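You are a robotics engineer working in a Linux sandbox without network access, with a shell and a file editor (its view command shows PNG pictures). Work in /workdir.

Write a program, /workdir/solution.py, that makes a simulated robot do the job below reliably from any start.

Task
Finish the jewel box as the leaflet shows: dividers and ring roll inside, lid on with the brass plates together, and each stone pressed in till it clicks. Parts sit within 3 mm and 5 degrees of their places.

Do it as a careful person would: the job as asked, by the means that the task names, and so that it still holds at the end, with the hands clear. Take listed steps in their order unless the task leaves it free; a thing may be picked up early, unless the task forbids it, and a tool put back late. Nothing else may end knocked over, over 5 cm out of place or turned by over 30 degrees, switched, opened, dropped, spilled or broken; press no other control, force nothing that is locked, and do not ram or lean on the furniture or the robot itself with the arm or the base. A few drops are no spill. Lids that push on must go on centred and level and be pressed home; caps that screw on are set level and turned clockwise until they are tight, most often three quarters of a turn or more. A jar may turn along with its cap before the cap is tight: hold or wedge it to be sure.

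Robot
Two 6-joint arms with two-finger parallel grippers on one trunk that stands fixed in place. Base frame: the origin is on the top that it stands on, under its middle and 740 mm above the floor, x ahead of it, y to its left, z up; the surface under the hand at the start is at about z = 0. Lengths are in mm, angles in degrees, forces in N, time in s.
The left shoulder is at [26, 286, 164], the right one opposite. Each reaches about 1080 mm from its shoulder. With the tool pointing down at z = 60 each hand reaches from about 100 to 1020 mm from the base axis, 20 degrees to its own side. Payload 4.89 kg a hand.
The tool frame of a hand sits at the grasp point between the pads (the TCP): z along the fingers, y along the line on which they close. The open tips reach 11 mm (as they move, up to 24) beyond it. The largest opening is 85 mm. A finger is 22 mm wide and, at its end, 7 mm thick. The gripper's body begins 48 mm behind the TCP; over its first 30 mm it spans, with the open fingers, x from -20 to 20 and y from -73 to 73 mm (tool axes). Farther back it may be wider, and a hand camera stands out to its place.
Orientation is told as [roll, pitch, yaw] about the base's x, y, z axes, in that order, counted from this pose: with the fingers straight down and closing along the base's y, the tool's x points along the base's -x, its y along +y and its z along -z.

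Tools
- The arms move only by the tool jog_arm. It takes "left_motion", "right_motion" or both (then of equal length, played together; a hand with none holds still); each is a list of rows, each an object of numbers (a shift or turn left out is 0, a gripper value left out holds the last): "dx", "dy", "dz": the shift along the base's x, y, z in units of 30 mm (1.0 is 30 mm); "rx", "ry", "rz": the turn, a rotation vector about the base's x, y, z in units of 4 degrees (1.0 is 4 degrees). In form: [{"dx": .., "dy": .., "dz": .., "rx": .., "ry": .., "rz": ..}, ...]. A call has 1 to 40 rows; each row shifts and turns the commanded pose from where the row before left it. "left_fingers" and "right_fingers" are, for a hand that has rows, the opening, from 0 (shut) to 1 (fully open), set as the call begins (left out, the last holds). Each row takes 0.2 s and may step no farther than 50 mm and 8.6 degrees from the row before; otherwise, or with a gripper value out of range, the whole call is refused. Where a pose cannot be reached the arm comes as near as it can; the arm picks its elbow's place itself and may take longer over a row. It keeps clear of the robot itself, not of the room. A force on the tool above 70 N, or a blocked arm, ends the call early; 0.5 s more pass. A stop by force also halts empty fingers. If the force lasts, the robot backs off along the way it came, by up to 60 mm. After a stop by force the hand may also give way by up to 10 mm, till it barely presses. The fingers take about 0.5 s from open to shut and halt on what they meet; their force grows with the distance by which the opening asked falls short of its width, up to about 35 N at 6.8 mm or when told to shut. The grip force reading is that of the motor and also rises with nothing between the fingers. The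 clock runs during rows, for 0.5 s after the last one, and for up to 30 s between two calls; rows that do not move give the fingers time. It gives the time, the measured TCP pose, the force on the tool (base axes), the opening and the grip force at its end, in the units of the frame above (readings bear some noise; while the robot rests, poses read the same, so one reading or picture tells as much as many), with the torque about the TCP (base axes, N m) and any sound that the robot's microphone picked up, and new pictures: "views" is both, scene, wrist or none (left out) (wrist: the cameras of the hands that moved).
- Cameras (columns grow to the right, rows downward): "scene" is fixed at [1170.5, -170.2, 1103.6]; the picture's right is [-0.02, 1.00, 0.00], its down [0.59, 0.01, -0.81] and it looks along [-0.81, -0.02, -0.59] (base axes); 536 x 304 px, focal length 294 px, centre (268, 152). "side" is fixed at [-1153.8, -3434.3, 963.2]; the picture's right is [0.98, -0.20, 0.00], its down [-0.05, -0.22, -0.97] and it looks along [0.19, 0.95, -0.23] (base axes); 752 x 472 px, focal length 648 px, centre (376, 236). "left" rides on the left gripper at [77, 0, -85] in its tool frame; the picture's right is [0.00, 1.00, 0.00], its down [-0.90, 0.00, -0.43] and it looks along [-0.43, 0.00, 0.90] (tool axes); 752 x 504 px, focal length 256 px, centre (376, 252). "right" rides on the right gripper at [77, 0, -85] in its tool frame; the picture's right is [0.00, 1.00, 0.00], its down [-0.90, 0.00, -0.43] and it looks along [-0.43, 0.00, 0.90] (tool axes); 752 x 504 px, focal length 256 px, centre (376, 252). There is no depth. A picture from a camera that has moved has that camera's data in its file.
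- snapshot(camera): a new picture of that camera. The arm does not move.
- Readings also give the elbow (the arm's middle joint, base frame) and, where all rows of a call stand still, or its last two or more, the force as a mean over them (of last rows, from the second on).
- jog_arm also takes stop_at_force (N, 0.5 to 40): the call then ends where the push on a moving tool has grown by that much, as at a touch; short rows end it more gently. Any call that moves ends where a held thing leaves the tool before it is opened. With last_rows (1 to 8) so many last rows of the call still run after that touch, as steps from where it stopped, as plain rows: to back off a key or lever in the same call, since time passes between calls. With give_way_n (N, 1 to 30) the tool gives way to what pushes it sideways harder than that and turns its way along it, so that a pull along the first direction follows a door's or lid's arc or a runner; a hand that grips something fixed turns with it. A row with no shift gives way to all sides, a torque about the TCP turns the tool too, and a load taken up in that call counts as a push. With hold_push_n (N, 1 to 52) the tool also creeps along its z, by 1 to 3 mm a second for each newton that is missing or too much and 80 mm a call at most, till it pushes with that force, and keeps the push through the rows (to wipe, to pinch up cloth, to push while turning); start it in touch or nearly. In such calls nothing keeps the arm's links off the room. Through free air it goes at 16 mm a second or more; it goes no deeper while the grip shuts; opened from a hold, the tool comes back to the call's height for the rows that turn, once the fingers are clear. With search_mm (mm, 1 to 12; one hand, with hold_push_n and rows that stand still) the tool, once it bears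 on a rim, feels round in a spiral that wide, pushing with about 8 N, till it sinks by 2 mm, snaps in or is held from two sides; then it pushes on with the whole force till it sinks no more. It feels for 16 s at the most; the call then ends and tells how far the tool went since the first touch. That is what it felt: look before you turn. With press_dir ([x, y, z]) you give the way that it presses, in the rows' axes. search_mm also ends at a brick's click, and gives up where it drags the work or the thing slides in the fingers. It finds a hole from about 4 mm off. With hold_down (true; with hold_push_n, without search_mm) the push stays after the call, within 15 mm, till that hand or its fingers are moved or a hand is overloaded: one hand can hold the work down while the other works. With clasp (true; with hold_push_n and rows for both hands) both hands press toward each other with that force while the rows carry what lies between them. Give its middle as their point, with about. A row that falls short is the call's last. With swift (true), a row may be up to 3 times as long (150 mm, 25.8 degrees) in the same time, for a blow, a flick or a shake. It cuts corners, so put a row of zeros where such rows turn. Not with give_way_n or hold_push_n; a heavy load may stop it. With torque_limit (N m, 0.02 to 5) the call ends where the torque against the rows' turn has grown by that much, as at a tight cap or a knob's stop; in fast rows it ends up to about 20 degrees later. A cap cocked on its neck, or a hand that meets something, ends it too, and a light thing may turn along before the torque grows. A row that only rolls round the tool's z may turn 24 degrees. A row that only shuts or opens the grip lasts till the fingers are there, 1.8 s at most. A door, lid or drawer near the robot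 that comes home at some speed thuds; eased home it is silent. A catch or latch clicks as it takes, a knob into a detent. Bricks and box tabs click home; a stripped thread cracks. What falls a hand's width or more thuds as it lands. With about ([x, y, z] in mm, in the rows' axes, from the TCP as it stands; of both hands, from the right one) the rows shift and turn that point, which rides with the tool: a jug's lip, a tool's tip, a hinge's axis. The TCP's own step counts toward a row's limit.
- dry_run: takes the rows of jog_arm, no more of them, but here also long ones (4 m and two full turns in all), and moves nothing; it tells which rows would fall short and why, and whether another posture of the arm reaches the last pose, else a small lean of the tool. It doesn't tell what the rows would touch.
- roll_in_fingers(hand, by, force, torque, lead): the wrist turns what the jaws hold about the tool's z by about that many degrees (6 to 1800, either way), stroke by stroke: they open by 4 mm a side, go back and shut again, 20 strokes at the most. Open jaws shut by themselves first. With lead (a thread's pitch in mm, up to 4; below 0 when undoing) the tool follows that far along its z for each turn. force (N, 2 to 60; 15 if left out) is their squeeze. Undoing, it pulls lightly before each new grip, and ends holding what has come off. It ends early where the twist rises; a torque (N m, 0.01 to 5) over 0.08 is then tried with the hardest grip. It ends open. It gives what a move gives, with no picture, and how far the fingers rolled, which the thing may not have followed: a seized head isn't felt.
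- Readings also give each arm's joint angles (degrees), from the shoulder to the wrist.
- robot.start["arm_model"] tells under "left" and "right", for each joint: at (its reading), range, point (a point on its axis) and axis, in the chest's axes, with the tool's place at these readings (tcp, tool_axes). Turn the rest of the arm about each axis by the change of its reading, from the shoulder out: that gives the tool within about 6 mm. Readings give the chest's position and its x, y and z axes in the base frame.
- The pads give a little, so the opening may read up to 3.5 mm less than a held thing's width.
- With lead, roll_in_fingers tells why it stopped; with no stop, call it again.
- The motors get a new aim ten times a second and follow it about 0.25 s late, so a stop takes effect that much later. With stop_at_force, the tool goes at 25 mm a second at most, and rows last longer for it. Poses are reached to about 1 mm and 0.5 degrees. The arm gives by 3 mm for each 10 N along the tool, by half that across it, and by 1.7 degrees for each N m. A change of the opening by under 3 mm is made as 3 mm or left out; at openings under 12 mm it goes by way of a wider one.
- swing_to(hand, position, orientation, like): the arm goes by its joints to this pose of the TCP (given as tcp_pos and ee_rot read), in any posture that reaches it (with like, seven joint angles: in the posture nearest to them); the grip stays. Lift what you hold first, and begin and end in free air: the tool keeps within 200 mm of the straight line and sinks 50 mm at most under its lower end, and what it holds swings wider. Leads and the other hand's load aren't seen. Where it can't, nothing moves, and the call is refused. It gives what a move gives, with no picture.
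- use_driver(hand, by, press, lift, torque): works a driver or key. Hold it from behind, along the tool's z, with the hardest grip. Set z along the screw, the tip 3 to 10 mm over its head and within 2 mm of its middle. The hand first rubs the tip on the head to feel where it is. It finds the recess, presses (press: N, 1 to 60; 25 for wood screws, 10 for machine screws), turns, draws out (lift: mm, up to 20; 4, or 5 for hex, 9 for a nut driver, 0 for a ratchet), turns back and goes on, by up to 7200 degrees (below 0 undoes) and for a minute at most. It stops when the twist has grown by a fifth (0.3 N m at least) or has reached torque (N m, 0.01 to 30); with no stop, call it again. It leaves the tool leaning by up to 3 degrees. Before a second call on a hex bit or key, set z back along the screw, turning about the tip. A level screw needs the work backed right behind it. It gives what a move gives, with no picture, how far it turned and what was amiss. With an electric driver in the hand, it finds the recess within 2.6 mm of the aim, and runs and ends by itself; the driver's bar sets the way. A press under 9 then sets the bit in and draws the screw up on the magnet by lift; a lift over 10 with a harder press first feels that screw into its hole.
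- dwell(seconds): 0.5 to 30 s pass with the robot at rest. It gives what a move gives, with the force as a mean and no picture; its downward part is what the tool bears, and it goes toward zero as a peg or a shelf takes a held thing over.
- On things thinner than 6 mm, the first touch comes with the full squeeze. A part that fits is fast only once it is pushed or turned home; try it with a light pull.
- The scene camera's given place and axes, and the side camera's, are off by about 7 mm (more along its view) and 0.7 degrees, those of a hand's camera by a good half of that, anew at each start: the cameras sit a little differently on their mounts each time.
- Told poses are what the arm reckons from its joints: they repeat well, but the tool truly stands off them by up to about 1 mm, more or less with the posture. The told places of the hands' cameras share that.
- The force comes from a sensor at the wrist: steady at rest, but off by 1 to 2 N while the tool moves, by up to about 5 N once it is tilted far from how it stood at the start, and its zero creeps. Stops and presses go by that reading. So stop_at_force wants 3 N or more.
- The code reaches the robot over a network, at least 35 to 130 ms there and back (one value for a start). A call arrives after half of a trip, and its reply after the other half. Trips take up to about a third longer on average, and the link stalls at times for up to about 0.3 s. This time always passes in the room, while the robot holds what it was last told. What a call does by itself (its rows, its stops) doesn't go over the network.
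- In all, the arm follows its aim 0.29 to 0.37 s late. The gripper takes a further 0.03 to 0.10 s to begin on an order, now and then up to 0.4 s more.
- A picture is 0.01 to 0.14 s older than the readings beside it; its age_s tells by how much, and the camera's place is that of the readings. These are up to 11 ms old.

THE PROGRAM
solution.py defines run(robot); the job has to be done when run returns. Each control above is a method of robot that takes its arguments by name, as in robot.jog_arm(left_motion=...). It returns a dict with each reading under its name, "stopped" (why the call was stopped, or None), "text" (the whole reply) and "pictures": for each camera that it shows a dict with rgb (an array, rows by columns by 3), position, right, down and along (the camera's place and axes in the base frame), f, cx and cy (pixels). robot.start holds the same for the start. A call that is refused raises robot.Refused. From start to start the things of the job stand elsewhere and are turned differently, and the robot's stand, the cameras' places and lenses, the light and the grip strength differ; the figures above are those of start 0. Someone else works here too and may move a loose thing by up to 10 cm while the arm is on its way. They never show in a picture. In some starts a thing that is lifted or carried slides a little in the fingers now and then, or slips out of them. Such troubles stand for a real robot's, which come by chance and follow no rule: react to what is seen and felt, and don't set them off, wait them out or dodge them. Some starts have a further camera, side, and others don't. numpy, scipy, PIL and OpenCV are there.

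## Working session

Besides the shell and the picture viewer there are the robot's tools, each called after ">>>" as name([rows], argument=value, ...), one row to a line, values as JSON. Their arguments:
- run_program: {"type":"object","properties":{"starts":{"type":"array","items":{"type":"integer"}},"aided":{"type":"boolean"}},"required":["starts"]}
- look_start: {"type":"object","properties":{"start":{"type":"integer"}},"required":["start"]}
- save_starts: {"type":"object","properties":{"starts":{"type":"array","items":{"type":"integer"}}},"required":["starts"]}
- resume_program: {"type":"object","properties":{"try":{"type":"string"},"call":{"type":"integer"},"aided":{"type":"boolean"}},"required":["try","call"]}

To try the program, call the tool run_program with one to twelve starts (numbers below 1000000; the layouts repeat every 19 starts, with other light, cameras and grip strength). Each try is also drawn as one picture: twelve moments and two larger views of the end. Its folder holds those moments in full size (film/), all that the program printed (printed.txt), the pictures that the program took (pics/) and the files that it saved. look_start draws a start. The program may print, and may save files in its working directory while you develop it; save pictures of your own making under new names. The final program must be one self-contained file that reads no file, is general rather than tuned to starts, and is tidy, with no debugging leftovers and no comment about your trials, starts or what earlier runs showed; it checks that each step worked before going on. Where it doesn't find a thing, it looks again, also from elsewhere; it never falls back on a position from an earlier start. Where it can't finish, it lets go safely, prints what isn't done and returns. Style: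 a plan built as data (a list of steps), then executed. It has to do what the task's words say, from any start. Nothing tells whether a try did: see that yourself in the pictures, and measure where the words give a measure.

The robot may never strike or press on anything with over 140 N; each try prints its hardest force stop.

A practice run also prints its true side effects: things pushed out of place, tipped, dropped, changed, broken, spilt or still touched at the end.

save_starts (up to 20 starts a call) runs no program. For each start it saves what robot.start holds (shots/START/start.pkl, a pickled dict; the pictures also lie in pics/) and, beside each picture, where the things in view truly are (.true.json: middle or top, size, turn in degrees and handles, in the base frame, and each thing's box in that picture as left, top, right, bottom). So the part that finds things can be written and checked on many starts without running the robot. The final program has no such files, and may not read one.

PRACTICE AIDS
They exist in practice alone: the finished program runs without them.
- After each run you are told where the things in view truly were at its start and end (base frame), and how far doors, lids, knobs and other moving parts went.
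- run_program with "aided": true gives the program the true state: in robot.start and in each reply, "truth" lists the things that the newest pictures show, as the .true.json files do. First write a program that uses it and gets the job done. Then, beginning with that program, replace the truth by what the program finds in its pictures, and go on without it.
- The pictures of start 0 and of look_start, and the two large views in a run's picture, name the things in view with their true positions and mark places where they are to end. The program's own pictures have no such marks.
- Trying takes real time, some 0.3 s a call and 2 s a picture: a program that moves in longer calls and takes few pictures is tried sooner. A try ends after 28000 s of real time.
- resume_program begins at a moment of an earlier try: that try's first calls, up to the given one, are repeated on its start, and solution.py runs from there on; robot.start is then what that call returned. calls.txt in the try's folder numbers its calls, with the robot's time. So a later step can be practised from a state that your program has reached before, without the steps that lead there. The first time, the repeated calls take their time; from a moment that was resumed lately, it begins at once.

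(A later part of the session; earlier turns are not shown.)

```bash
cd /workdir; cat src/a_*.py src/b_*.py src/c_*.py
```

```text
"""Finishes the jewel box: dividers, ring roll, lid and six stones, in the leaflet's order.

Every thing has a small solid model that is found and fitted in the hand cameras' pictures.
PLAN lists where each part belongs.  For each step the robot looks, picks a grip that suits
both ends of the way, carries the part, seats it by touch and looks again to see that it sits.
Lengths are in mm and angles in degrees; a pose is a 4 x 4 matrix in the base frame.
"""
from collections import namedtuple
from functools import cached_property, lru_cache
from itertools import cycle, product

import cv2
import numpy as np
from numpy.linalg import inv, norm
from scipy.spatial import ConvexHull
from scipy.spatial.transform import Rotation


# ---------------------------------------------------------------- poses

def shift(x=0.0, y=0.0, z=0.0):
    pose = np.eye(4)
    pose[:3, 3] = x, y, z
    return pose


def turn(x=0.0, y=0.0, z=0.0):
    """The pose that turns by this rotation vector."""
    pose = np.eye(4)
    pose[:3, :3] = cv2.Rodrigues(np.radians([x, y, z]))[0]
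    return pose


def turn_of(pose):
    """The rotation vector of a pose."""
    return Rotation.from_matrix(pose[:3, :3]).as_rotvec(degrees=True)


def placed(pose, position):
    """The same orientation at another position."""
    pose = pose.copy()
    pose[:3, 3] = position
    return pose


def apply(pose, points):
    """Points carried by one pose, or by each of a stack of poses."""
    if pose.ndim == 3:
        return points @ pose[:, :3, :3].transpose(0, 2, 1) + pose[:, None, :3, 3]
    return points @ pose[:3, :3].T + pose[:3, 3]


def nudged(pose, change, pivot):
    """The pose shifted by change[:3] and turned by change[3:] about a point of its own."""
    at = apply(pose, np.asarray(pivot, float))
    return shift(*(at + change[:3])) @ turn(*change[3:]) @ shift(*-at) @ pose


def alike(pose, other, distance, angle):
    return norm((pose - other)[:3, 3]) < distance and norm(turn_of(pose @ inv(other))) < angle


def unit(vectors):
    return vectors / np.maximum(norm(vectors, axis=-1, keepdims=True), 1e-9)


def tilt_of(pose):
    return np.degrees(np.arccos(np.clip(pose[2, 2], -1, 1)))


def yaw_of(pose):
    return np.degrees(np.arctan2(pose[1, 0], pose[0, 0]))


def wrapped(angle):
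    return (angle + 180) % 360 - 180


# ---------------------------------------------------------------- solids

class Solid:
    """A convex piece of one stuff."""

    def __init__(self, points, stuff):
        self.hull = ConvexHull(np.asarray(points, float))
        self.stuff = STUFFS.index(stuff)
        self.points = self.hull.points[self.hull.vertices]
        self.planes = np.unique(self.hull.equations.round(5), axis=0)
        self.centre = (self.points.min(0) + self.points.max(0)) / 2
        self.radius = norm(self.points - self.centre, axis=1).max()

    def edges(self, spacing):
        """Short pieces of all edges: rows of (middle, extent, normal, other normal)."""
        hull, rows = self.hull, []
        for face, neighbours in enumerate(hull.neighbors):
            for corner, other in enumerate(neighbours):
                one, two = hull.equations[face, :3], hull.equations[other, :3]
                if other > face and one @ two < 0.9999:
                    a, b = hull.points[np.delete(hull.simplices[face], corner)]
                    count = max(1, round(norm(b - a) / spacing))
                    rows += [(a + (b - a) * (k + 0.5) / count, (b - a) / count, one, two)
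                             for k in range(count)]
        return np.array(rows)

    def skin(self, spacing):
        """Points spread evenly over the surface, and their normals."""
        a, b, c = self.hull.points[self.hull.simplices].transpose(1, 0, 2)
        areas = np.cumsum(norm(np.cross(b - a, c - a), axis=1) / 2)
        marks = np.arange(0.5, areas[-1] / spacing ** 2)
        face = np.searchsorted(areas, marks * spacing ** 2)
        u, v = (marks[:, None] * [0.7548776662, 0.5698402910] % 1).T[..., None]
        u, v = np.where(u + v > 1, (1 - u, 1 - v), (u, v))
        return a[face] + u * (b - a)[face] + v * (c - a)[face], self.hull.equations[face, :3]

    def holds(self, points, margin):
        return (points @ self.planes[:, :3].T + self.planes[:, 3]).max(1) < margin


DIRECTIONS = unit(np.array([way for way in product(range(-2, 3), repeat=3) if max(map(abs, way)) == 2]))
UPRIGHT, UPSIDE_DOWN, ON_FACE, ON_BACK = (0, 0), (180, 0), (90, 0), (-90, 0)
ON_END, ON_OTHER_END = (0, 90), (0, -90)


class Shape:
    """A union of solids.

    It looks the same after any turn about z in `spins`; `rests` are the ways it can lie,
    those first from which it is soonest set upright.
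    """

    def __init__(self, solids, spins=(0,), rests=(UPRIGHT,)):
        self.solids, self.spins, self.rests = solids, spins, rests
        self.stuffs = sorted({solid.stuff for solid in solids})
        self.points = np.vstack([solid.points for solid in solids])
        self.low, self.high = self.points.min(0), self.points.max(0)
        self.centre, self.size = (self.low + self.high) / 2, self.high - self.low
        self.radius = norm(self.points - self.centre, axis=1).max()

    @cached_property
    def edges(self):
        return np.vstack([solid.edges(np.clip(self.radius / 15, 1.5, 4)) for solid in self.solids])

    @cached_property
    def spacing(self):
        return np.sqrt(ConvexHull(self.points).area / 600)

    @cached_property
    def skin(self):
        """Points, normals and stuffs of the outer surface."""
        pieces = []
        for solid in self.solids:
            points, normals = solid.skin(self.spacing)
            outer = np.ones(len(points), bool)
            for other in self.solids:
                outer &= ~other.holds(points + 0.1 * normals, 0)
            pieces.append((points[outer], normals[outer], np.full(outer.sum(), solid.stuff)))
        return [np.concatenate(column) for column in zip(*pieces)]

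    @cached_property
    def unhidden(self):
        """For each of the DIRECTIONS, which points of the skin the shape itself leaves in sight."""
        points, normals, _ = self.skin
        rows = []
        for eye in self.centre + 400 * DIRECTIONS:
            depth = cast([(self, np.eye(4))], eye, unit(points - eye))[0]
            rows.append((depth > norm(points - eye, axis=1) - 2) | (((eye - points) * normals).sum(1) < 0))
        return np.array(rows)


def cast(bodies, eye, rays):
    """Depth, stuff, normal and body number of what unit rays from the eye meet first."""
    depth, normal = np.full(len(rays), np.inf), np.zeros((len(rays), 3))
    stuff, number = np.zeros(len(rays), int), np.full(len(rays), -1)

    def toward(ball, start, directions):
        way = ball.centre - start
        gap = way @ way - ball.radius ** 2
        return directions @ way > (np.sqrt(gap) if gap > 0 else -np.inf)

    for index, (shape, pose) in enumerate(bodies):
        start, local = apply(inv(pose), eye), rays @ pose[:3, :3]
        near = np.flatnonzero(toward(shape, start, local))
        for solid in shape.solids if len(near) else ():
            some = near[toward(solid, start, local[near])]
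            slope = local[some] @ solid.planes[:, :3].T + 1e-12
            reach = -(solid.planes[:, :3] @ start + solid.planes[:, 3]) / slope
            entering = np.where(slope < 0, reach, -np.inf)
            enter, leave = entering.max(1), np.where(slope > 0, reach, np.inf).min(1)
            hit = (enter > 0) & (enter < leave) & (enter < depth[some])
            some = some[hit]
            depth[some], stuff[some], number[some] = enter[hit], solid.stuff, index
            normal[some] = solid.planes[entering[hit].argmax(1), :3] @ pose[:3, :3].T
    return depth, stuff, normal, number


def span(extent):
    return (-extent, extent) if np.isscalar(extent) else extent


def block(x, y, z, stuff):
    """Each extent is a (from, to) pair or a half width."""
    return Solid(list(product(span(x), span(y), span(z))), stuff)


def ellipse(x, y, corners=24):
    angles = np.linspace(0, 2 * np.pi, corners, endpoint=False)
    return np.c_[x * np.cos(angles), y * np.sin(angles)]


def octagon(half, cut):
    corner = np.array([(half, half - cut), (half - cut, half)])
    return np.vstack([corner * signs for signs in product((1, -1), repeat=2)])


def tower(outline, levels, stuff, at=(0, 0)):
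    """An outline stacked up; each level is (scale, height)."""
    return Solid([(*(at + scale * corner), z) for scale, z in levels for corner in outline], stuff)


# ---------------------------------------------------------------- the things

STUFFS = ("table", "board", "paper", "black", "wood", "velvet", "brass", "pine",
          "purple", "teal", "orange", "red", "blue", "joint cap")
CROSSING = -22            # where the dividers cross, along the box
FLOOR, RIM = 8, 42        # heights in the box
LID_FOOT, LID_TOP = 35, 17
CUPS = {"oval": [(55, 0), (-55, 0)], "round": [(27, 32), (-27, 32)],
        "square": [(27, -32), (-27, -32)]}


def box_shape():
    solids = [block(72, 47, (0, FLOOR), "velvet"), block(12, (-55.6, -55), (24, 38), "brass")]
    for side in (1, -1):
        solids += [block(80, (47 * side, 55 * side), (0, RIM), "wood"),
                   block((72 * side, 80 * side), 47, (0, RIM), "wood")]
    return Shape(solids)


def lid_shape(settings):
    outlines = {"oval": ellipse(12.9, 17.9), "round": ellipse(12.4, 12.4),
                "square": octagon(11.6, 3.5)}
    cups = [tower(outlines[kind], [(1, LID_TOP), (1, 21.5)], "brass", at)
            for kind, places in settings.items() for at in places]
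    return Shape(cups + [block(71.5, 46.5, (0, 7), "wood"), block(80, 55, (7, 15.5), "wood"),
                         block(78.5, 53.5, (15.5, LID_TOP), "wood"),
                         block(12, (-55.6, -44), (LID_TOP, 18), "brass"),
                         tower(ellipse(5, 5, 16), [(1, LID_TOP), (1, 32)], "brass"),
                         tower(ellipse(10, 10), [(1, 32), (1, 43), (0.7, 46)], "brass")])


def divider_shape(half, notch, bridge):
    return Shape([block((-half, notch - 3.5), 3, (0, 25), "pine"),
                  block((notch - 3.5, notch + 3.5), 3, bridge, "pine"),
                  block((notch + 3.5, half), 3, (0, 25), "pine")],
                 (0,) if notch else (0, 180),
                 [UPRIGHT, ON_END, ON_OTHER_END, ON_FACE, ON_BACK, UPSIDE_DOWN])


def rack_shape():
    return Shape([block(50, 45, (0, 4), "pine")] +
                 [block(50, y, (4, 12), "pine") for y in ((-45, -29.6), 22.4, (29.6, 45))],
                 (0, 180))


def roll_shape():
    ridges = [Solid([(x, middle + y, 18 + z) for x in (-40, 40) for y, z in ellipse(6, 6, 16)],
                    "velvet") for middle in (-12, 0, 12)]
    return Shape([block(40, 18, (0, 18), "velvet")] + ridges, (0, 180),
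                 [UPRIGHT, ON_END, ON_FACE, UPSIDE_DOWN])


def leaflet_shape():
    profile = (-96.5, 0), (50, 265), (53, 265), (-93.5, 0)
    return Shape([Solid([(x, y, z) for x in (-210, 210) for y, z in profile], "paper")])


def dome(band, height):
    """The levels of a stone with a straight band under a rounded top."""
    angles = np.radians([0, 18, 36, 54, 72, 88])
    return [(0.95, 0), (1, 1), *zip(np.cos(angles), band + (height - band) * np.sin(angles))]


def stone_shape(outline, levels, stuff, spin):
    return Shape([tower(outline, levels, stuff)], range(0, 360, spin), [UPRIGHT, ON_END, UPSIDE_DOWN])


SHAPES = {
    "box": box_shape(),
    "lid": lid_shape(CUPS),
    "leaflet": leaflet_shape(),
    "rack": rack_shape(),
    "board": Shape([block(90, 60, (0, 6), "board")], (0, 180)),
    "tray": Shape([block(55, 45, (0, 22), "red")], (0, 180)),
    "bead": Shape([tower(ellipse(18, 18), [(0.6, 0), (1, 15), (0.6, 30)], "blue")], range(0, 360, 15)),
    "long divider": divider_shape(71.5, CROSSING, (12.5, 25)),
    "short divider": divider_shape(46.5, 0, (0, 12.5)),
    "ring roll": roll_shape(),
    "oval": stone_shape(ellipse(10.8, 15.8, 32), dome(8.8, 16.8), "purple", 180),
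    "round": stone_shape(ellipse(10.15, 10.15), dome(9.1, 16.4), "teal", 15),
    "square": stone_shape(octagon(9.5, 3.1), [(0.95, 0), (1, 1), (1, 9.5), (0.61, 14)], "orange", 90),
}
BARE_LID = lid_shape({})     # what is left of the lid without its cups, which are hollow
BEYOND = Shape([block((0, 3000), 3000, (-1, 0.5), "paper")])     # blanks out the room behind the table


def tip_reach(opening):
    """How far the finger tips stand beyond the TCP."""
    return 11.5 + 57.15 * (np.sqrt(1 - ((opening / 2 - 5) / 57.15) ** 2) - 0.755)


@lru_cache(None)
def hand_shape(opening):
    """Fingers, links, body and camera in the tool frame."""
    y, tip = opening / 2, tip_reach(opening)
    solids = [Solid([(*corner, z) for corner in ellipse(38, 38, 12) for z in (-62, -190)], "black"),
              block(20, 40, (-80, -52), "black"), block((30, 100), 16, (-122, -92), "black"),
              block((-58, -20), 22, (-136, -94), "black")]
    for side in (1, -1):
        solids += [block(11, (side * y, side * (y + 7)), (tip - 38, tip), "black"),
                   Solid([(x, side * (y + out), tip - back) for x in (-11, 11) for out, back in
                          ((7, 5), (13, 18), (15, 38), (7, 38))], "black"),
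                   Solid([(x * sign, side * across, z) for sign in (1, -1) for x, across, z in
                          ((12, y + 2, tip - 38), (12, y + 15, tip - 38), (19, y + 2, tip - 46),
                           (14, y + 30, tip - 50), (14, y / 2 + 52, -60), (19, 40, -75),
                           (19, 10, -62))], "black")]
    return Shape(solids)


# ---------------------------------------------------------------- pictures

# Each stuff's colours lie along a line through (brightness, redness, blueness): logarithms,
# taken relative to the table top near by.
COLOURS = {
    "table": [(0.15, 0, 0), (-0.55, 0.02, -0.02)],
    "board": [(-0.45, -0.07, 0.18), (-0.8, -0.07, 0.18)],
    "paper": [(0.25, -0.03, 0.1), (-0.15, -0.04, 0.11)],
    "black": [(-1.0, -0.08, 0.17), (-1.5, -0.04, 0.1), (-2.6, 0, 0.03)],
    "wood": [(-0.5, 0.07, 0.09), (-0.9, 0.21, 0), (-1.3, 0.33, -0.12), (-2.2, 0.62, -0.08),
             (-2.3, 0.3, -0.05)],
    "velvet": [(-0.7, 0.32, 0.2), (-1.05, 0.63, 0.28), (-1.3, 0.8, 0.35), (-1.7, 0.65, 0.17)],
    "brass": [(0.4, 0, -0.15), (0.25, 0.03, -0.35), (-0.55, 0.18, -0.52), (-1.3, 0.26, -0.66)],
    "pine": [(-0.12, 0.12, -0.13), (-0.35, 0.16, -0.18), (-1.1, 0.27, -0.38)],
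    "purple": [(-0.1, 0.08, 0.38), (-0.6, 0.3, 0.8), (-0.8, 0.45, 1.0), (-1.5, 0.35, 0.6)],
    "teal": [(-0.07, -0.4, 0.13), (-0.5, -1.1, 0.15), (-1.2, -0.85, 0.05)],
    "orange": [(0.2, 0.19, 0), (-0.1, 0.3, -0.2), (-0.35, 0.38, -0.4), (-0.6, 0.45, -0.8),
               (-0.85, 0.5, -1.3), (-1.3, 0.52, -0.9)],
    "red": [(-0.25, 0.45, -0.04), (-0.75, 0.9, -0.02), (-1.3, 1.2, -0.1)],
    "blue": [(-0.5, -0.22, 0.4), (-0.9, -0.45, 0.6), (-1.4, -0.55, 0.7)],
    "joint cap": [(0.15, -0.42, 0.33), (-0.3, -0.34, 0.27), (-0.8, -0.28, 0.21)],
}
SHADE = -1.38      # the box's lining is mostly darker than this
GRID_LOW, GRID_STEP, GRID_SIZE = np.array([-3, -1.4, -1.5]), np.array([0.1, 0.02, 0.02]), (38, 140, 140)
MOUNT = shift(76.7, 0, -84.8) @ turn(y=-25.43) @ turn(z=90)    # the camera in the tool frame
WORKTOP = np.array([(-20, -620), (700, 530)])                  # where parts are looked for


@lru_cache(None)
def colour_table():
    """For every colour of a grid, how likely it is of each stuff (0 to 255)."""
    axes = [np.float32(low + step * index)
            for low, step, index in zip(GRID_LOW, GRID_STEP, np.indices(GRID_SIZE, sparse=True))]
    likely = np.zeros((*GRID_SIZE, len(STUFFS)), np.float32)
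    for stuff, line in COLOURS.items():
        nearest = np.inf
        for a, b in zip(line, line[1:]):
            for colour in np.linspace(a, b, 7):
                spread = 0.032 + 0.09 * norm(colour[1:]) + 0.02 * max(0, -colour[0] - 0.8)
                off = sum(((axis - float(middle)) / float(width)) ** 2
                          for axis, middle, width in zip(axes, colour, (0.2, spread, spread)))
                nearest = np.minimum(nearest, off)
        likely[..., STUFFS.index(stuff)] = (1 + nearest / 6) ** -5
    likely *= 255.9 / (likely.sum(-1, keepdims=True) + 0.002)
    return likely.astype(np.uint8).reshape(-1, len(STUFFS))


def tones(rgb):
    """Brightness, redness and blueness."""
    logs = np.log(rgb.astype(np.float32) + 6)
    return np.dstack([logs.mean(2), logs[..., 0] - logs[..., 1], logs[..., 2] - logs[..., 1]])


def on_worktop(points):
    return ((points[..., :2] > WORKTOP[0]) & (points[..., :2] < WORKTOP[1])).all(-1)


class View:
    """A picture of a hand camera.

    `lens` corrects the camera's told place by a shift and a turn.  It is shared by all views
    of that camera and gets better as they are fitted.
    """

    def __init__(self, picture, lens, opening):
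        self.rgb, self.lens, self.focus = picture["rgb"], lens, float(picture["f"])
        self.size = np.array(self.rgb.shape[1::-1])
        self.middle = np.array([picture["cx"], picture["cy"]]) - 0.5
        self.told = shift(*picture["position"])
        axes = np.array([picture["right"], picture["down"], picture["along"]]).T
        self.told[:3, :3] = Rotation.from_matrix(axes).as_matrix()
        self.tool = self.told @ inv(MOUNT)
        self.hand = (hand_shape(round(opening)), self.tool)
        self.layers = {}

    def camera(self, lens=None):
        lens = self.lens if lens is None else lens
        return self.told @ shift(*lens[:3]) @ turn(*lens[3:])

    @property
    def eye(self):
        return apply(self.told, self.lens[:3])

    def project(self, points, lens=None):
        pose = self.camera(lens)
        local = (points - pose[:3, 3]) @ pose[:3, :3]
        return local[..., :2] / np.maximum(local[..., 2:], 1e-3) * self.focus + self.middle

    def rays(self, pixels):
        local = np.c_[(pixels - self.middle) / self.focus, np.ones(len(pixels))]
        return unit(local) @ self.camera()[:3, :3].T

    def lattice(self, step):
        """The pixels of every step-th row and column."""
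        columns, rows = (np.arange(0, size, step) for size in self.size)
        return np.dstack(np.meshgrid(columns, rows))

    def on_level(self, pixels, height):
        """Where these pixels' rays meet a level plane."""
        rays = self.rays(pixels)
        return self.eye + rays * (height - self.eye[2]) / np.minimum(rays[:, 2:], -1e-3)

    def inside(self, pixels, margin=0):
        return ((pixels >= margin) & (pixels <= self.size - 1 - margin)).all(-1)

    @cached_property
    def smooth(self):
        return cv2.GaussianBlur(self.rgb.astype(np.float32), (0, 0), 0.7)

    def white(self):
        """The table's own colour across the picture, carried on under what covers it."""
        lattice = self.lattice(8)
        small = tones(cv2.resize(self.rgb, lattice.shape[1::-1], interpolation=cv2.INTER_AREA))
        ground = self.on_level(lattice.reshape(-1, 2) + 3.5, 0).reshape(*lattice.shape[:2], 3)
        top = on_worktop(ground) & (np.hypot(small[..., 1], small[..., 2] + 0.07) < 0.13)
        if top.sum() < 50:
            return np.float32([5.1, 0, -0.07])
        bright = small[top & (small[..., 0] > np.percentile(small[top, 0], 80) - 0.45)]
        warm = bright[bright[:, 2] < np.percentile(bright[:, 2], 20) + 0.05]
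        white = np.broadcast_to(np.median(warm, 0), small.shape)
        for blur in (9, 6, 5):
            off = small - white
            table = on_worktop(ground) & (off[..., 0] > -0.35) & (norm(off[..., 1:], axis=2) < 0.06)
            weight = table.astype(np.float32)
            white = ((cv2.GaussianBlur(small * weight[..., None], (0, 0), blur) + 0.02 * white) /
                     (cv2.GaussianBlur(weight, (0, 0), blur)[..., None] + 0.02))
        return cv2.resize(white, tuple(self.size))

    @cached_property
    def colours(self):
        """Brightness, redness and blueness relative to the table."""
        return tones(self.smooth) - self.white()

    @cached_property
    def shares(self):
        """For each pixel, how likely it shows each stuff (0 to 255).

        A stone's glints count as stone, and what is printed on paper as paper too.
        """
        cell = np.rint((self.colours - GRID_LOW) / GRID_STEP).astype(int)
        shares = colour_table()[np.ravel_multi_index(cell.transpose(2, 0, 1), GRID_SIZE, "clip")]
        for stuff in map(STUFFS.index, ("purple", "teal", "orange")):
            filled = np.zeros(shares.shape[:2], np.uint8)
            for outline in outlines(shares[..., stuff] > 153, 10):
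                hull = cv2.convexHull(outline)
                if cv2.contourArea(outline) > 0.35 * cv2.contourArea(hull):     # not a mere fringe
                    cv2.fillConvexPoly(filled, hull, 1)
            shares[cv2.erode(filled, np.ones((3, 3))) > 0] = 255 * np.eye(len(STUFFS))[stuff]
        paper = STUFFS.index("paper")
        sheets = cv2.morphologyEx(np.uint8(shares[..., paper] > 127), cv2.MORPH_OPEN, np.ones((3, 3)))
        shares[..., paper] = np.maximum(
            shares[..., paper], cv2.drawContours(0 * sheets, outlines(sheets, 2000), -1, 255, -1))
        return shares

    def vote(self, stuffs):
        """For each pixel, 1 if it surely shows one of these stuffs and -1 if it surely does not."""
        return self.shares[..., stuffs].sum(2, dtype=np.float32) / 127.5 - 1

    def drawn(self, bodies):
        """Depth and stuff of the hand and these bodies, drawn coarsely and a little too wide."""
        lattice = self.lattice(3)
        depth = np.full(lattice.shape[:2], 1e5, np.float32)
        stuff = np.zeros(lattice.shape[:2], np.uint8)
        for shape, pose in [self.hand, *bodies]:
            key = id(shape), pose.round(2).tobytes(), self.lens.round().tobytes()
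            if key not in self.layers:
                own, stuffs, _, _ = cast([(shape, pose)], self.eye, self.rays(lattice.reshape(-1, 2) + 1))
                own = np.minimum(own, 1e5).astype(np.float32).reshape(depth.shape)
                stuffs = stuffs.astype(np.uint8).reshape(depth.shape)
                wider = np.ones((3, 3))
                self.layers[key] = (cv2.erode(own, wider),
                                    np.where(own < 1e5, stuffs, cv2.dilate(stuffs, wider)))
            own, stuffs = self.layers[key]
            depth, stuff = np.minimum(depth, own), np.where(own < depth, stuffs, stuff)
        return [cv2.resize(image, tuple(self.size), interpolation=cv2.INTER_NEAREST)
                for image in (depth, stuff)]


def sample(image, pixels):
    """The image's values at a 2-D array of pixels."""
    return cv2.remap(image, pixels.astype(np.float32), None, cv2.INTER_LINEAR,
                     borderMode=cv2.BORDER_REPLICATE)


def outlines(mask, least):
    """The outlines of a mask's patches of at least so many pixels."""
    found = cv2.findContours(mask.astype(np.uint8), cv2.RETR_EXTERNAL, cv2.CHAIN_APPROX_SIMPLE)[0]
    return [outline for outline in found if cv2.contourArea(outline) >= least]
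```

```bash
cd /workdir; cat src/d_*.py src/e_*.py
```

```text
# ---------------------------------------------------------------- fitting shapes to pictures

def stands_out(stuff, colours):
    """How surely pixels of the box's lining or of the rack show a part of like stuff (-1 to 1)."""
    brightness, redness, blueness = colours.T
    if STUFFS[stuff] == "velvet":       # the lining lies in the shade, the roll less so
        return np.clip((brightness - SHADE) / 0.15, -1, 1)
    lit, pink = np.clip((brightness + 0.8) / 0.3, 0, 1), redness + blueness / 2
    usual = np.percentile(pink[lit > 0.5], 65) if (lit > 0.5).any() else 0
    return lit * np.clip((usual - 0.024 - pink) / 0.012, -1, 1)     # the rack is pinker than a divider


class Evidence:
    """How well the colours in some views speak for a shape here or there, among known bodies.

    Lenient evidence takes any colour for the shape's but that of what it might lie on.
    """

    def __init__(self, shape, views, others, lenient=False):
        self.shape, self.views, self.others, self.maps = shape, views, others, []
        ground = [stuff for stuff in map(STUFFS.index, ("table", "board")) if stuff not in shape.stuffs]
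        holders = [body for body in others if body[0] in (SHAPES["box"], SHAPES["rack"])]
        for view in views:
            depth, behind = view.drawn(others)
            gains = {}
            for stuff in shape.stuffs:
                gain = view.vote([stuff])
                explained = (behind == stuff) | (behind == STUFFS.index("paper"))
                gains[stuff] = np.where(explained, np.minimum(gain, 0), gain)
                if STUFFS[stuff] in ("velvet", "pine") and (behind == stuff).any():
                    holder = (behind == stuff) & (view.drawn(holders)[0] <= depth)
                    gains[stuff][holder] = np.minimum(gain[holder], stands_out(stuff, view.colours[holder]))
            if lenient:
                gains = dict.fromkeys(gains, -view.vote(ground))
            self.maps.append((view, depth, gains))

    @staticmethod
    def _in_sight(view, depth, x, y, z):
        """Columns, rows and distances of points in the camera's frame, and whether they show."""
        distance, scale = np.sqrt(x * x + y * y + z * z), view.focus / np.maximum(z, 1)
        column, row = x * scale + float(view.middle[0]), y * scale + float(view.middle[1])
        return column, row, distance, distance < cv2.remap(depth, column, row, cv2.INTER_NEAREST) + 6

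    def at(self, points):
        """For a 2-D array of points, how surely the views show the shape's colours there."""
        total, count = 0, 0.5
        for view, depth, gains in self.maps:
            local = apply(inv(view.camera()), points).astype(np.float32)
            column, row, _, seen = self._in_sight(view, depth, *local.transpose(2, 0, 1))
            best = np.maximum.reduce(list(gains.values()))
            total = total + seen * cv2.remap(best, column, row, cv2.INTER_LINEAR)
            count = count + seen
        return total / count

    def rate(self, poses):
        """For each pose: the area that agrees less the area that does not, the area seen, and all."""
        skin, normals, stuffs = self.shape.skin
        score = area = whole = 0
        for view, depth, gains in self.maps:
            local = (inv(view.camera()) @ poses)[:, :3].transpose(1, 0, 2).astype(np.float32)
            column, row, distance, seen = self._in_sight(
                view, depth, *(local[..., :3] @ np.float32(skin.T) + local[..., 3:]))
            eye = inv(poses)[:, :3] @ np.r_[view.eye, 1]
            facing = np.maximum(eye @ normals.T - (skin * normals).sum(1), 0) / distance ** 3
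            facing *= self.shape.unhidden[((eye - self.shape.centre) @ DIRECTIONS.T).argmax(1)]
            whole, facing = whole + facing.sum(1) / len(self.maps), facing * seen
            area = area + facing.sum(1)
            for stuff, gain in gains.items():
                score = score + (facing * cv2.remap(gain, column, row, cv2.INTER_LINEAR)) @ (stuffs == stuff)
        return score, area, whole

    def agreement(self, pose, only=None):
        """Like rate, but for one pose and pixel by pixel: agreeing less other pixels, and all."""
        score = area = 0
        for view, depth, gains in self.maps:
            if only not in (None, view):
                continue
            corners = view.project(apply(pose, self.shape.points))
            step = 1 + int(self.shape.radius / 45)
            low, high = np.clip([corners.min(0) // step * step, corners.max(0)], 0, view.size - 1)
            pixels = np.mgrid[int(low[0]):int(high[0]):step, int(low[1]):int(high[1]):step]
            column, row = pixels.reshape(2, -1)
            own, stuffs, _, _ = cast([(self.shape, pose)], view.eye, view.rays(np.c_[column, row]))
            seen = own < depth[row, column] + 6
            area += seen.sum() * step ** 2
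            score += sum(gain[row, column] @ (seen & (stuffs == stuff))
                         for stuff, gain in gains.items()) * step ** 2
        return score, area

    def likeness(self, pose):
        """One mark for both the edges and the colours at a pose: over 0.3 is fair, 1 very good."""
        support, length = edge_support(self.shape, pose, self.views, self.others)
        colour, area = self.agreement(pose)
        return support / max(length, 1) + 0.5 * colour / max(area, 1)

    def climb(self, pose, spread, rounds=6):
        """The best pose near this one, by sampling ever closer around the best."""
        chance, spread = np.random.default_rng(0), np.array(spread, float)
        middle = np.zeros(6)
        for _ in range(rounds):
            changes = np.vstack([middle, middle + spread * chance.normal(size=(79, 6))])
            poses = np.array([nudged(pose, change, self.shape.centre) for change in changes])
            score = self.rate(poses)[0]
            best = np.argsort(-score)[:8]
            middle, spread = changes[best].mean(0), 0.3 * spread + 0.7 * changes[best].std(0)
        return poses[best[0]], score[best[0]]


CREASE = 0.91      # faces whose normals agree less than this show an edge between them
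Edges = namedtuple("Edges", "view points pixels across length before after")


def expected_edges(view, shape, pose, others, outline_only=False):
    """The shape's edges that the view should show, with the stuff on either side."""
    point, along, one, two = shape.edges.transpose(1, 0, 2)
    way = apply(inv(pose), view.eye) - point
    sees_one, sees_two = (one * way).sum(1) > 0, (two * way).sum(1) > 0
    sharp = (sees_one != sees_two) | (sees_one & ((one * two).sum(1) < CREASE))
    point, along = point[sharp], along[sharp]
    world = apply(pose, point)
    pixels = view.project(world)
    step = view.project(apply(pose, point + along)) - pixels
    across = unit(step) @ [[0, 1], [-1, 0]]
    bodies = [(shape, pose), view.hand, *others]
    offsets = np.array([0, -0.3, 0.3, -3, 3])[:, None, None]
    hits = cast(bodies, view.eye, view.rays((pixels + offsets * across).reshape(-1, 2)))
    depth, stuff, normal, number = (hit.reshape(5, len(point), *hit.shape[1:]) for hit in hits)
    depth = np.minimum(depth, 1e5)
    shows = ((stuff[1] != stuff[2]) | ((normal[1] * normal[2]).sum(1) < CREASE) |
             (abs(depth[1] - depth[2]) > 4))
    keep = (shows & view.inside(pixels, 8) & (depth[0] > norm(world - view.eye, axis=1) - 1) &
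            (number[1:3] == 0).any(0) & (number != 1).all(0))
    if outline_only:
        keep &= (number[1:3] != 0).any(0)
    return Edges(view, point[keep], pixels[keep], across[keep], norm(step[keep], axis=1),
                 stuff[1, keep], stuff[2, keep])


def found_edges(edges, reach):
    """How far off each expected edge the likeliest true one lies, and how clear it is (0 to 1)."""
    view, count = edges.view, len(edges.points)
    if not count:
        return np.zeros(0), np.zeros(0)
    steps = np.arange(-np.ceil(reach) - 2, np.ceil(reach) + 2.1, 0.5)
    line = edges.pixels[:, None] + steps[:, None] * edges.across[:, None]
    along = (edges.across @ [[0, 1], [-1, 0]])[:, None]
    colours = np.mean([sample(view.smooth, line + k * along) for k in (-1, 0, 1)], 0)
    slope = norm(colours[:, 6:-2] - colours[:, 2:-6], axis=2)
    level = colours[:, 4:-4].mean(2)
    clear = slope / (slope + 0.08 * level + 4)
    cell = np.clip(np.rint(line), 0, view.size - 1).astype(int)
    side = (view.shares[cell[..., 1], cell[..., 0], edges.before[:, None]] / 255 -
            view.shares[cell[..., 1], cell[..., 0], edges.after[:, None]] / 255)
    fitting = np.clip(side[:, :-8] - side[:, 8:], -1, 1)
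    steps = steps[4:-4]
    merit = np.sqrt(slope) * clear * (1.3 + fitting) * np.exp(-0.5 * (steps / reach) ** 2)
    merit[:, 1:-1] *= (slope[:, 1:-1] >= slope[:, :-2]) & (slope[:, 1:-1] >= slope[:, 2:])
    row, peak = np.arange(count), 1 + merit[:, 1:-1].argmax(1)
    a, b, c = (slope[row, peak + k] for k in (-1, 0, 1))
    offset = steps[peak] + 0.25 * np.clip((a - c) / np.minimum(a - 2 * b + c, -1e-6), -1, 1)
    return offset, clear[row, peak] * (merit[row, peak] > 0) * (fitting[row, peak] > -0.5)


def edge_support(shape, pose, views, others):
    """The length of expected edge that is there less the length that is not, and all of it."""
    support = total = 0
    for view in views:
        edges = expected_edges(view, shape, pose, others)
        offset, clear = found_edges(edges, 2)
        support += (np.minimum(1.3 * clear, 1) * np.exp(-0.5 * (offset / 0.7) ** 2) - 0.35) @ edges.length
        total += edges.length.sum()
    return support, total


LEVEL = (20, 20, 0.01, 0.01, 0.01, 10)     # how far a pose may be off: shifts and turns
NEARLY_LEVEL = (20, 20, 0.15, 0.05, 0.05, 10)
SLIGHT = (1, 1, 0.01, 0.01, 0.01, 0.5)
FREE = (20, 20, 10, 10, 10, 10)
LENS_PLAY = np.array([4, 4, 6, 0.5, 0.5, 0.5])


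def fit(bodies, views, others, play, reaches=(4, 2.5, 1.5), frame=np.eye(4), calibrate=False):
    """The poses at which the bodies' edges best meet those in the views.

    `play` is taken along the axes of `frame`.  With `calibrate` the views' lens is fitted too.
    Edges are sought within each of `reaches` (pixels) in turn, from afar only the outline.
    """
    axes, lens = frame[:3, :3], views[0].lens
    scale = np.r_[np.tile(play, len(bodies)), LENS_PLAY if calibrate else []]
    state = np.r_[np.zeros(6 * len(bodies)), lens if calibrate else []]

    def poses_of(values):
        return [nudged(pose, np.r_[axes @ change[:3], axes @ change[3:]], shape.centre)
                for (shape, pose), change in zip(bodies, values[:6 * len(bodies)].reshape(-1, 6))]

    def misses(values):
        poses, trial = poses_of(values), values[-6:] if calibrate else None
        return np.concatenate([((edges.view.project(apply(poses[index], edges.points), trial) -
                                 edges.pixels) * edges.across).sum(1) - offset
                               for index, edges, offset, _ in seen])

    for reach in reaches:
        now = [(shape, pose) for (shape, _), pose in zip(bodies, poses_of(state))]
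        seen = []
        for (index, body), view in product(enumerate(now), views):
            edges = expected_edges(view, *body, now[:index] + now[index + 1:] + others, reach > 5)
            seen.append((index, edges, *found_edges(edges, reach)))
        trust = np.concatenate([clear ** 2 * edges.length / 3 for _, edges, _, clear in seen])
        start = state
        base = misses(start)
        slopes = np.array([(misses(start + 0.01 * step) - base) / 0.01 for step in np.eye(len(state))]).T
        for width in np.geomspace(reach, reach / 4, 6):
            weight = trust / (1 + ((base + slopes @ (state - start)) / width) ** 2) ** 2
            weighted = slopes.T * weight
            state = np.linalg.solve(weighted @ slopes + np.diag(scale ** -2),
                                    weighted @ (slopes @ start - base))
        if calibrate:
            lens[:] = state[-6:]
    return poses_of(state)


# ---------------------------------------------------------------- what lies where

class Thing:
    """A thing on the table.  Its pose is None while unknown; one that rides on a base moves with it."""

    def __init__(self, kind):
        self.kind, self.name, self.shape = kind, kind + " stone" * (kind in CUPS), SHAPES[kind]
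        self.base = self.own_pose = self.last_pose = None
        self.level = None if kind in HOLDS else 0     # what it stands on, unless that may be anything
        self.missing = False                          # lost, and not yet looked for
        self.taken_from = []                          # the poses in which it has been picked up

    @property
    def pose(self):
        if self.base is None:
            return self.own_pose
        return None if self.base.pose is None else self.base.pose @ self.own_pose

    @pose.setter
    def pose(self, pose):
        self.own_pose = pose if self.base is None else inv(self.base.pose) @ pose

    @property
    def body(self):
        return self.shape, self.pose

    @property
    def centre(self):
        return apply(self.pose, self.shape.centre)

    @property
    def root(self):
        return self if self.base is None else self.base.root

    def is_near(self, other, distance):
        known = self.pose is not None and other.pose is not None
        return known and norm(self.centre - other.centre) < distance

    def ground(self, others):
        return Terrain(others) if self.level is None else Terrain([], self.level)

    def ride_on(self, base):
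        pose, self.base = self.pose, base
        self.pose = pose

    @property
    def last_seen(self):
        return apply(self.last_pose, self.shape.centre)

    def lose(self):
        if self.pose is not None:
            self.last_pose, self.missing = self.pose, True
        self.base = self.own_pose = None


class Terrain:
    """The height of whatever stands on each spot of the table."""

    ORIGIN, SIZE = np.array([-200, -750]), (1500, 1100)

    def __init__(self, bodies, level=0):
        self.height = np.full(self.SIZE, level, np.float32)
        self.widened = {0: self.height}
        for shape, pose in bodies:
            for solid in shape.solids:
                self._add(apply(pose, solid.points), solid.planes[:, :3] @ pose[:3, :3].T)

    def _add(self, points, normals):
        corners = points[:, :2] - self.ORIGIN
        low = np.clip(np.floor(corners.min(0)), 0, self.SIZE[::-1]).astype(int)
        high = np.clip(np.ceil(corners.max(0)) + 1, 0, self.SIZE[::-1]).astype(int)
        patch = self.height[low[1]:high[1], low[0]:high[0]]
        if not patch.size:
            return
        top = np.zeros(patch.shape, np.float32)
        cv2.fillConvexPoly(top, cv2.convexHull(np.rint(corners - low).astype(np.int32)),
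                           float(points[:, 2].max()))
        x, y = (np.arange(a, b) + origin for a, b, origin in zip(low, high, self.ORIGIN))
        for normal in normals[normals[:, 2] > 0.1]:
            plane = (points @ normal).max() - normal[0] * x - normal[1] * y[:, None]
            top = np.minimum(top, plane / normal[2] + 0.5)
        np.maximum(patch, top, out=patch)

    def under(self, points, margin=0):
        """The greatest height within `margin` of each point; the least, if that is negative."""
        step = 1 + abs(margin) // 6
        if margin not in self.widened:
            coarse = cv2.dilate(self.height, np.ones((step, step)))[::step, ::step]
            disc = cv2.getStructuringElement(cv2.MORPH_ELLIPSE, (2 * (abs(margin) // step) + 1,) * 2)
            self.widened[margin] = (cv2.dilate if margin > 0 else cv2.erode)(coarse, disc)
        column, row = (((points[..., k] - self.ORIGIN[k]) / step + 0.5).astype(int) for k in (0, 1))
        heights = self.widened[margin]
        return heights.ravel()[np.ravel_multi_index((row, column), heights.shape, "clip")]

    def gap(self, points, margin=0):
        """How far the lowest of each set of points stays above what is under it."""
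        return (points[..., 2] - self.under(points, margin)).min(-1)


def resting(shape, rest, yaw, spot):
    """The pose of a shape that lies in this way with its middle over a spot of a level surface."""
    pose = turn(z=yaw) @ turn(*rest) @ shift(*-shape.centre)
    return shift(spot[0], spot[1], spot[2] - apply(pose, shape.points)[:, 2].min()) @ pose


def yaws_of(shape, rest, step):
    """The turns about the vertical that make a difference to a shape lying in this way."""
    return range(0, 360 // len(shape.spins) if rest in (UPRIGHT, UPSIDE_DOWN) else 360, step)


def mismatch(shape, pose, target):
    """The distance and the angle between two poses of a shape, its symmetry allowed for."""
    angle = min(norm(turn_of(pose @ turn(z=spin) @ inv(target))) for spin in shape.spins)
    if len(shape.spins) > 4:
        angle = tilt_of(inv(target) @ pose)
    return norm(apply(pose, shape.centre) - apply(target, shape.centre)), angle


Trial = namedtuple("Trial", "merit play pose")


class Scene:
    """All things, and the ways to find them in views."""

    def __init__(self, things):
        self.things = things
        self.mirages = []      # kinds and places at which a closer look showed nothing

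    def riders(self, thing):
        return [other for other in self.things if other.root is thing and other is not thing]

    def doubt(self, thing):
        """Gives up a thing's place, and distrusts that place from now on."""
        if thing.pose is not None:
            self.mirages.append((thing.kind, thing.centre))
        thing.lose()

    def bodies(self, *left_out):
        """All that is known.  The leaflet stands at the table's far edge, and so tells where that is."""
        known = [thing for thing in self.things if thing.pose is not None and thing not in left_out]
        return ([thing.body for thing in known] +
                [(BEYOND, shift(thing.pose[0, 3] + 100)) for thing in known if thing.kind == "leaflet"])

    def casing(self, thing):
        """The terrain of box, lid and tray, in or on which only a dropped part can lie."""
        return Terrain([other.body for other in self.things if other.kind in ("box", "lid", "tray") and
                        other is not thing and other.pose is not None])

    def spots(self, thing, evidence, terrain, near, reach):
        """Places on top of the terrain where the views show the thing's colours."""
        shape = thing.shape
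        low, high = WORKTOP if near is None else np.clip(near[:2] + [[-reach], [reach]], *WORKTOP)
        ground = np.dstack(np.meshgrid(np.arange(low[0], high[0], 3), np.arange(low[1], high[1], 3), [0]))
        possible = True if thing.taken_from else self.casing(thing).under(ground) == 0
        width, spots = np.sort(shape.size)[1], []
        for margin in (0, 12):
            ground[..., 2] = terrain.under(ground, margin)
            likely = np.maximum(evidence.at(ground + [0, 0, shape.size.min() * 0.6]), 0) * possible
            likely = cv2.GaussianBlur(likely, (0, 0), width / 12 + 0.5)
            for _ in range(int(6 + shape.radius / 4)):
                row, column = np.unravel_index(likely.argmax(), likely.shape)
                spot = ground[row, column].copy()
                if likely[row, column] > 0.12 and all(norm(spot - other) > 5 for other in spots):
                    spots.append(spot)
                cv2.circle(likely, (int(column), int(row)), int(2 + width / 14), 0, -1)
        return spots

    def find(self, thing, views, near=None, reach=170):
        """Searches the views for a thing, roughly; tells whether it is there."""
        shape, others = thing.shape, self.bodies(thing)
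        evidence, casing, trials = Evidence(shape, views, others), self.casing(thing), []
        for spot in self.spots(thing, evidence, thing.ground(others), near, reach):
            doubted = any(kind == thing.kind and norm(place - spot) < 30 for kind, place in self.mirages)
            doubted |= thing.kind == "ring roll" and casing.under(spot) > 0     # it looks like the lining
            for rest in shape.rests:
                worth = (1 if rest == UPRIGHT else 0.9) * (0.3 if doubted else 1)
                poses = np.array([resting(shape, rest, yaw, spot) for yaw in yaws_of(shape, rest, 15)])
                score, seen, _ = evidence.rate(poses)
                promise = worth * (score + 0.3 * seen)
                trials += [(promise[k], worth, poses[k]) for k in np.argsort(-promise)[:2]]
        trials.sort(key=lambda trial: -trial[0])
        best, stray = (0, None), 3 + shape.radius / 7
        for _, worth, pose in trials[:6]:
            pose, score = evidence.climb(pose, (stray, stray, 0, 0, 0, 10), 8)
            best = max(best, (worth * score, pose), key=lambda trial: trial[0])
        pose = best[1]
        if pose is None:
            return False
        score, seen, whole = (value[0] for value in evidence.rate(pose[None]))
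        if seen < 0.4 * whole or score < (0.1 if thing.kind in CUPS and len(views) > 2 else 0.3) * seen:
            return False
        if thing.level is not None and thing.last_pose is not None:    # shoved, but not turned about
            if abs(wrapped(yaw_of(pose) - yaw_of(thing.last_pose))) > 90:
                pose = nudged(pose, [0, 0, 0, 0, 0, 180], shape.centre)
        thing.pose, thing.missing = pose, False
        return True

    def settle(self, thing, views):
        """Fits a roughly known thing in every way it may lie and keeps the best.

        Gives its likeness to the views and its lead over any other way of lying.
        """
        shape, others = thing.shape, self.bodies(thing)
        evidence, terrain, trials = Evidence(shape, views, others), thing.ground(others), []
        middle, floor = thing.centre, terrain
        if thing.kind in CUPS:       # it may have sunk into a cup
            floor = Terrain([(BARE_LID if body is SHAPES["lid"] else body, at) for body, at in others])

        def likeliest(rest, levels):
            poses = np.array([resting(shape, rest, yaw, (*middle[:2], level))
                              for level in levels for yaw in yaws_of(shape, rest, 10)])
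            return poses[evidence.rate(poses)[0].argmax()]

        def starts(rest):
            """Rough poses: flat on the ground and, where that is uneven, aslant at any height."""
            stray = 2 + shape.radius / 12
            for low in sorted({min(ground.under(middle), middle[2]) for ground in (terrain, floor)})[::-1]:
                pose, _ = evidence.climb(likeliest(rest, [low]), (3, 3, 0, 0, 0, 5), 4)
                yield LEVEL, pose
            if np.ptp(terrain.under(apply(pose, shape.skin[0]), 3)) > 2:
                pose = likeliest(rest, np.arange(low, terrain.under(middle, int(shape.radius)) + 1, 6))
                for spread in ((stray, stray, stray, 12, 12, 5), (3, 3, 3, 8, 8, 3)):
                    pose, _ = evidence.climb(pose, spread, 8)
                yield FREE, pose

        def marks(pose):
            """Agreeing pixels, all pixels and edge support; each view may be a little off by itself."""
            for view in views:
                own = fit([(shape, pose)], [view], others, SLIGHT, (2.5, 1.5))[0]
                yield *evidence.agreement(own, view), edge_support(shape, own, [view], others)[0]

        def weigh(play, pose, flip, reaches=()):
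            pose = pose @ shift(*shape.centre) @ turn(*flip) @ shift(*-shape.centre)
            pose = fit([(shape, pose)], views, others, play, (*reaches, 4, 2.5, 1.5))[0]
            skin = apply(pose, shape.skin[0])
            afloat = max(terrain.gap(skin, 2), -floor.gap(skin, -3), 1) - 1
            colour, area, support = np.sum(list(marks(pose)), 0)
            merit = colour + 3 * support - (0.02 * (play is FREE) + 0.06 * afloat) * max(area, 500)
            trials.append(Trial(merit, play, pose))
            trials.sort(key=lambda trial: -trial.merit)

        for rest in shape.rests:
            ends = (0, 180) if len(shape.spins) == 1 or rest not in (UPRIGHT, UPSIDE_DOWN) else (0,)
            for (play, pose), end in product(starts(rest), ends):
                weigh(play, pose, end * turn(*rest)[2, :3])
        if trials[0].play is FREE:
            for flip in ((0, 0, 0), (180, 0, 0), (0, 180, 0)):
                weigh(FREE, trials[0].pose, flip, (10, 7, 5))
        best = trials[0]
        thing.pose = fit([(shape, best.pose)], views, others, best.play, (2.5, 1.5, 1.5))[0]
        rivals = [trial.merit for trial in trials if mismatch(shape, trial.pose, best.pose)[1] > 40]
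        return evidence.likeness(thing.pose), best.merit - max(rivals, default=-np.inf)

    def refind(self, thing, view):
        self.doubt(thing)
        self.find(thing, [view], thing.last_seen)

    def follow(self, thing, view):
        """Checks a thing against a new view, and searches for it if its place is bare."""
        if not view.inside(view.project(thing.centre), 10) or thing.kind == "leaflet":
            return
        evidence = Evidence(thing.shape, [view], self.bodies(thing, *self.riders(thing)), lenient=True)
        score, seen, whole = (value[0] for value in evidence.rate(thing.pose[None]))
        if seen > 0.6 * whole and score < 0:
            self.refind(thing, view)
```

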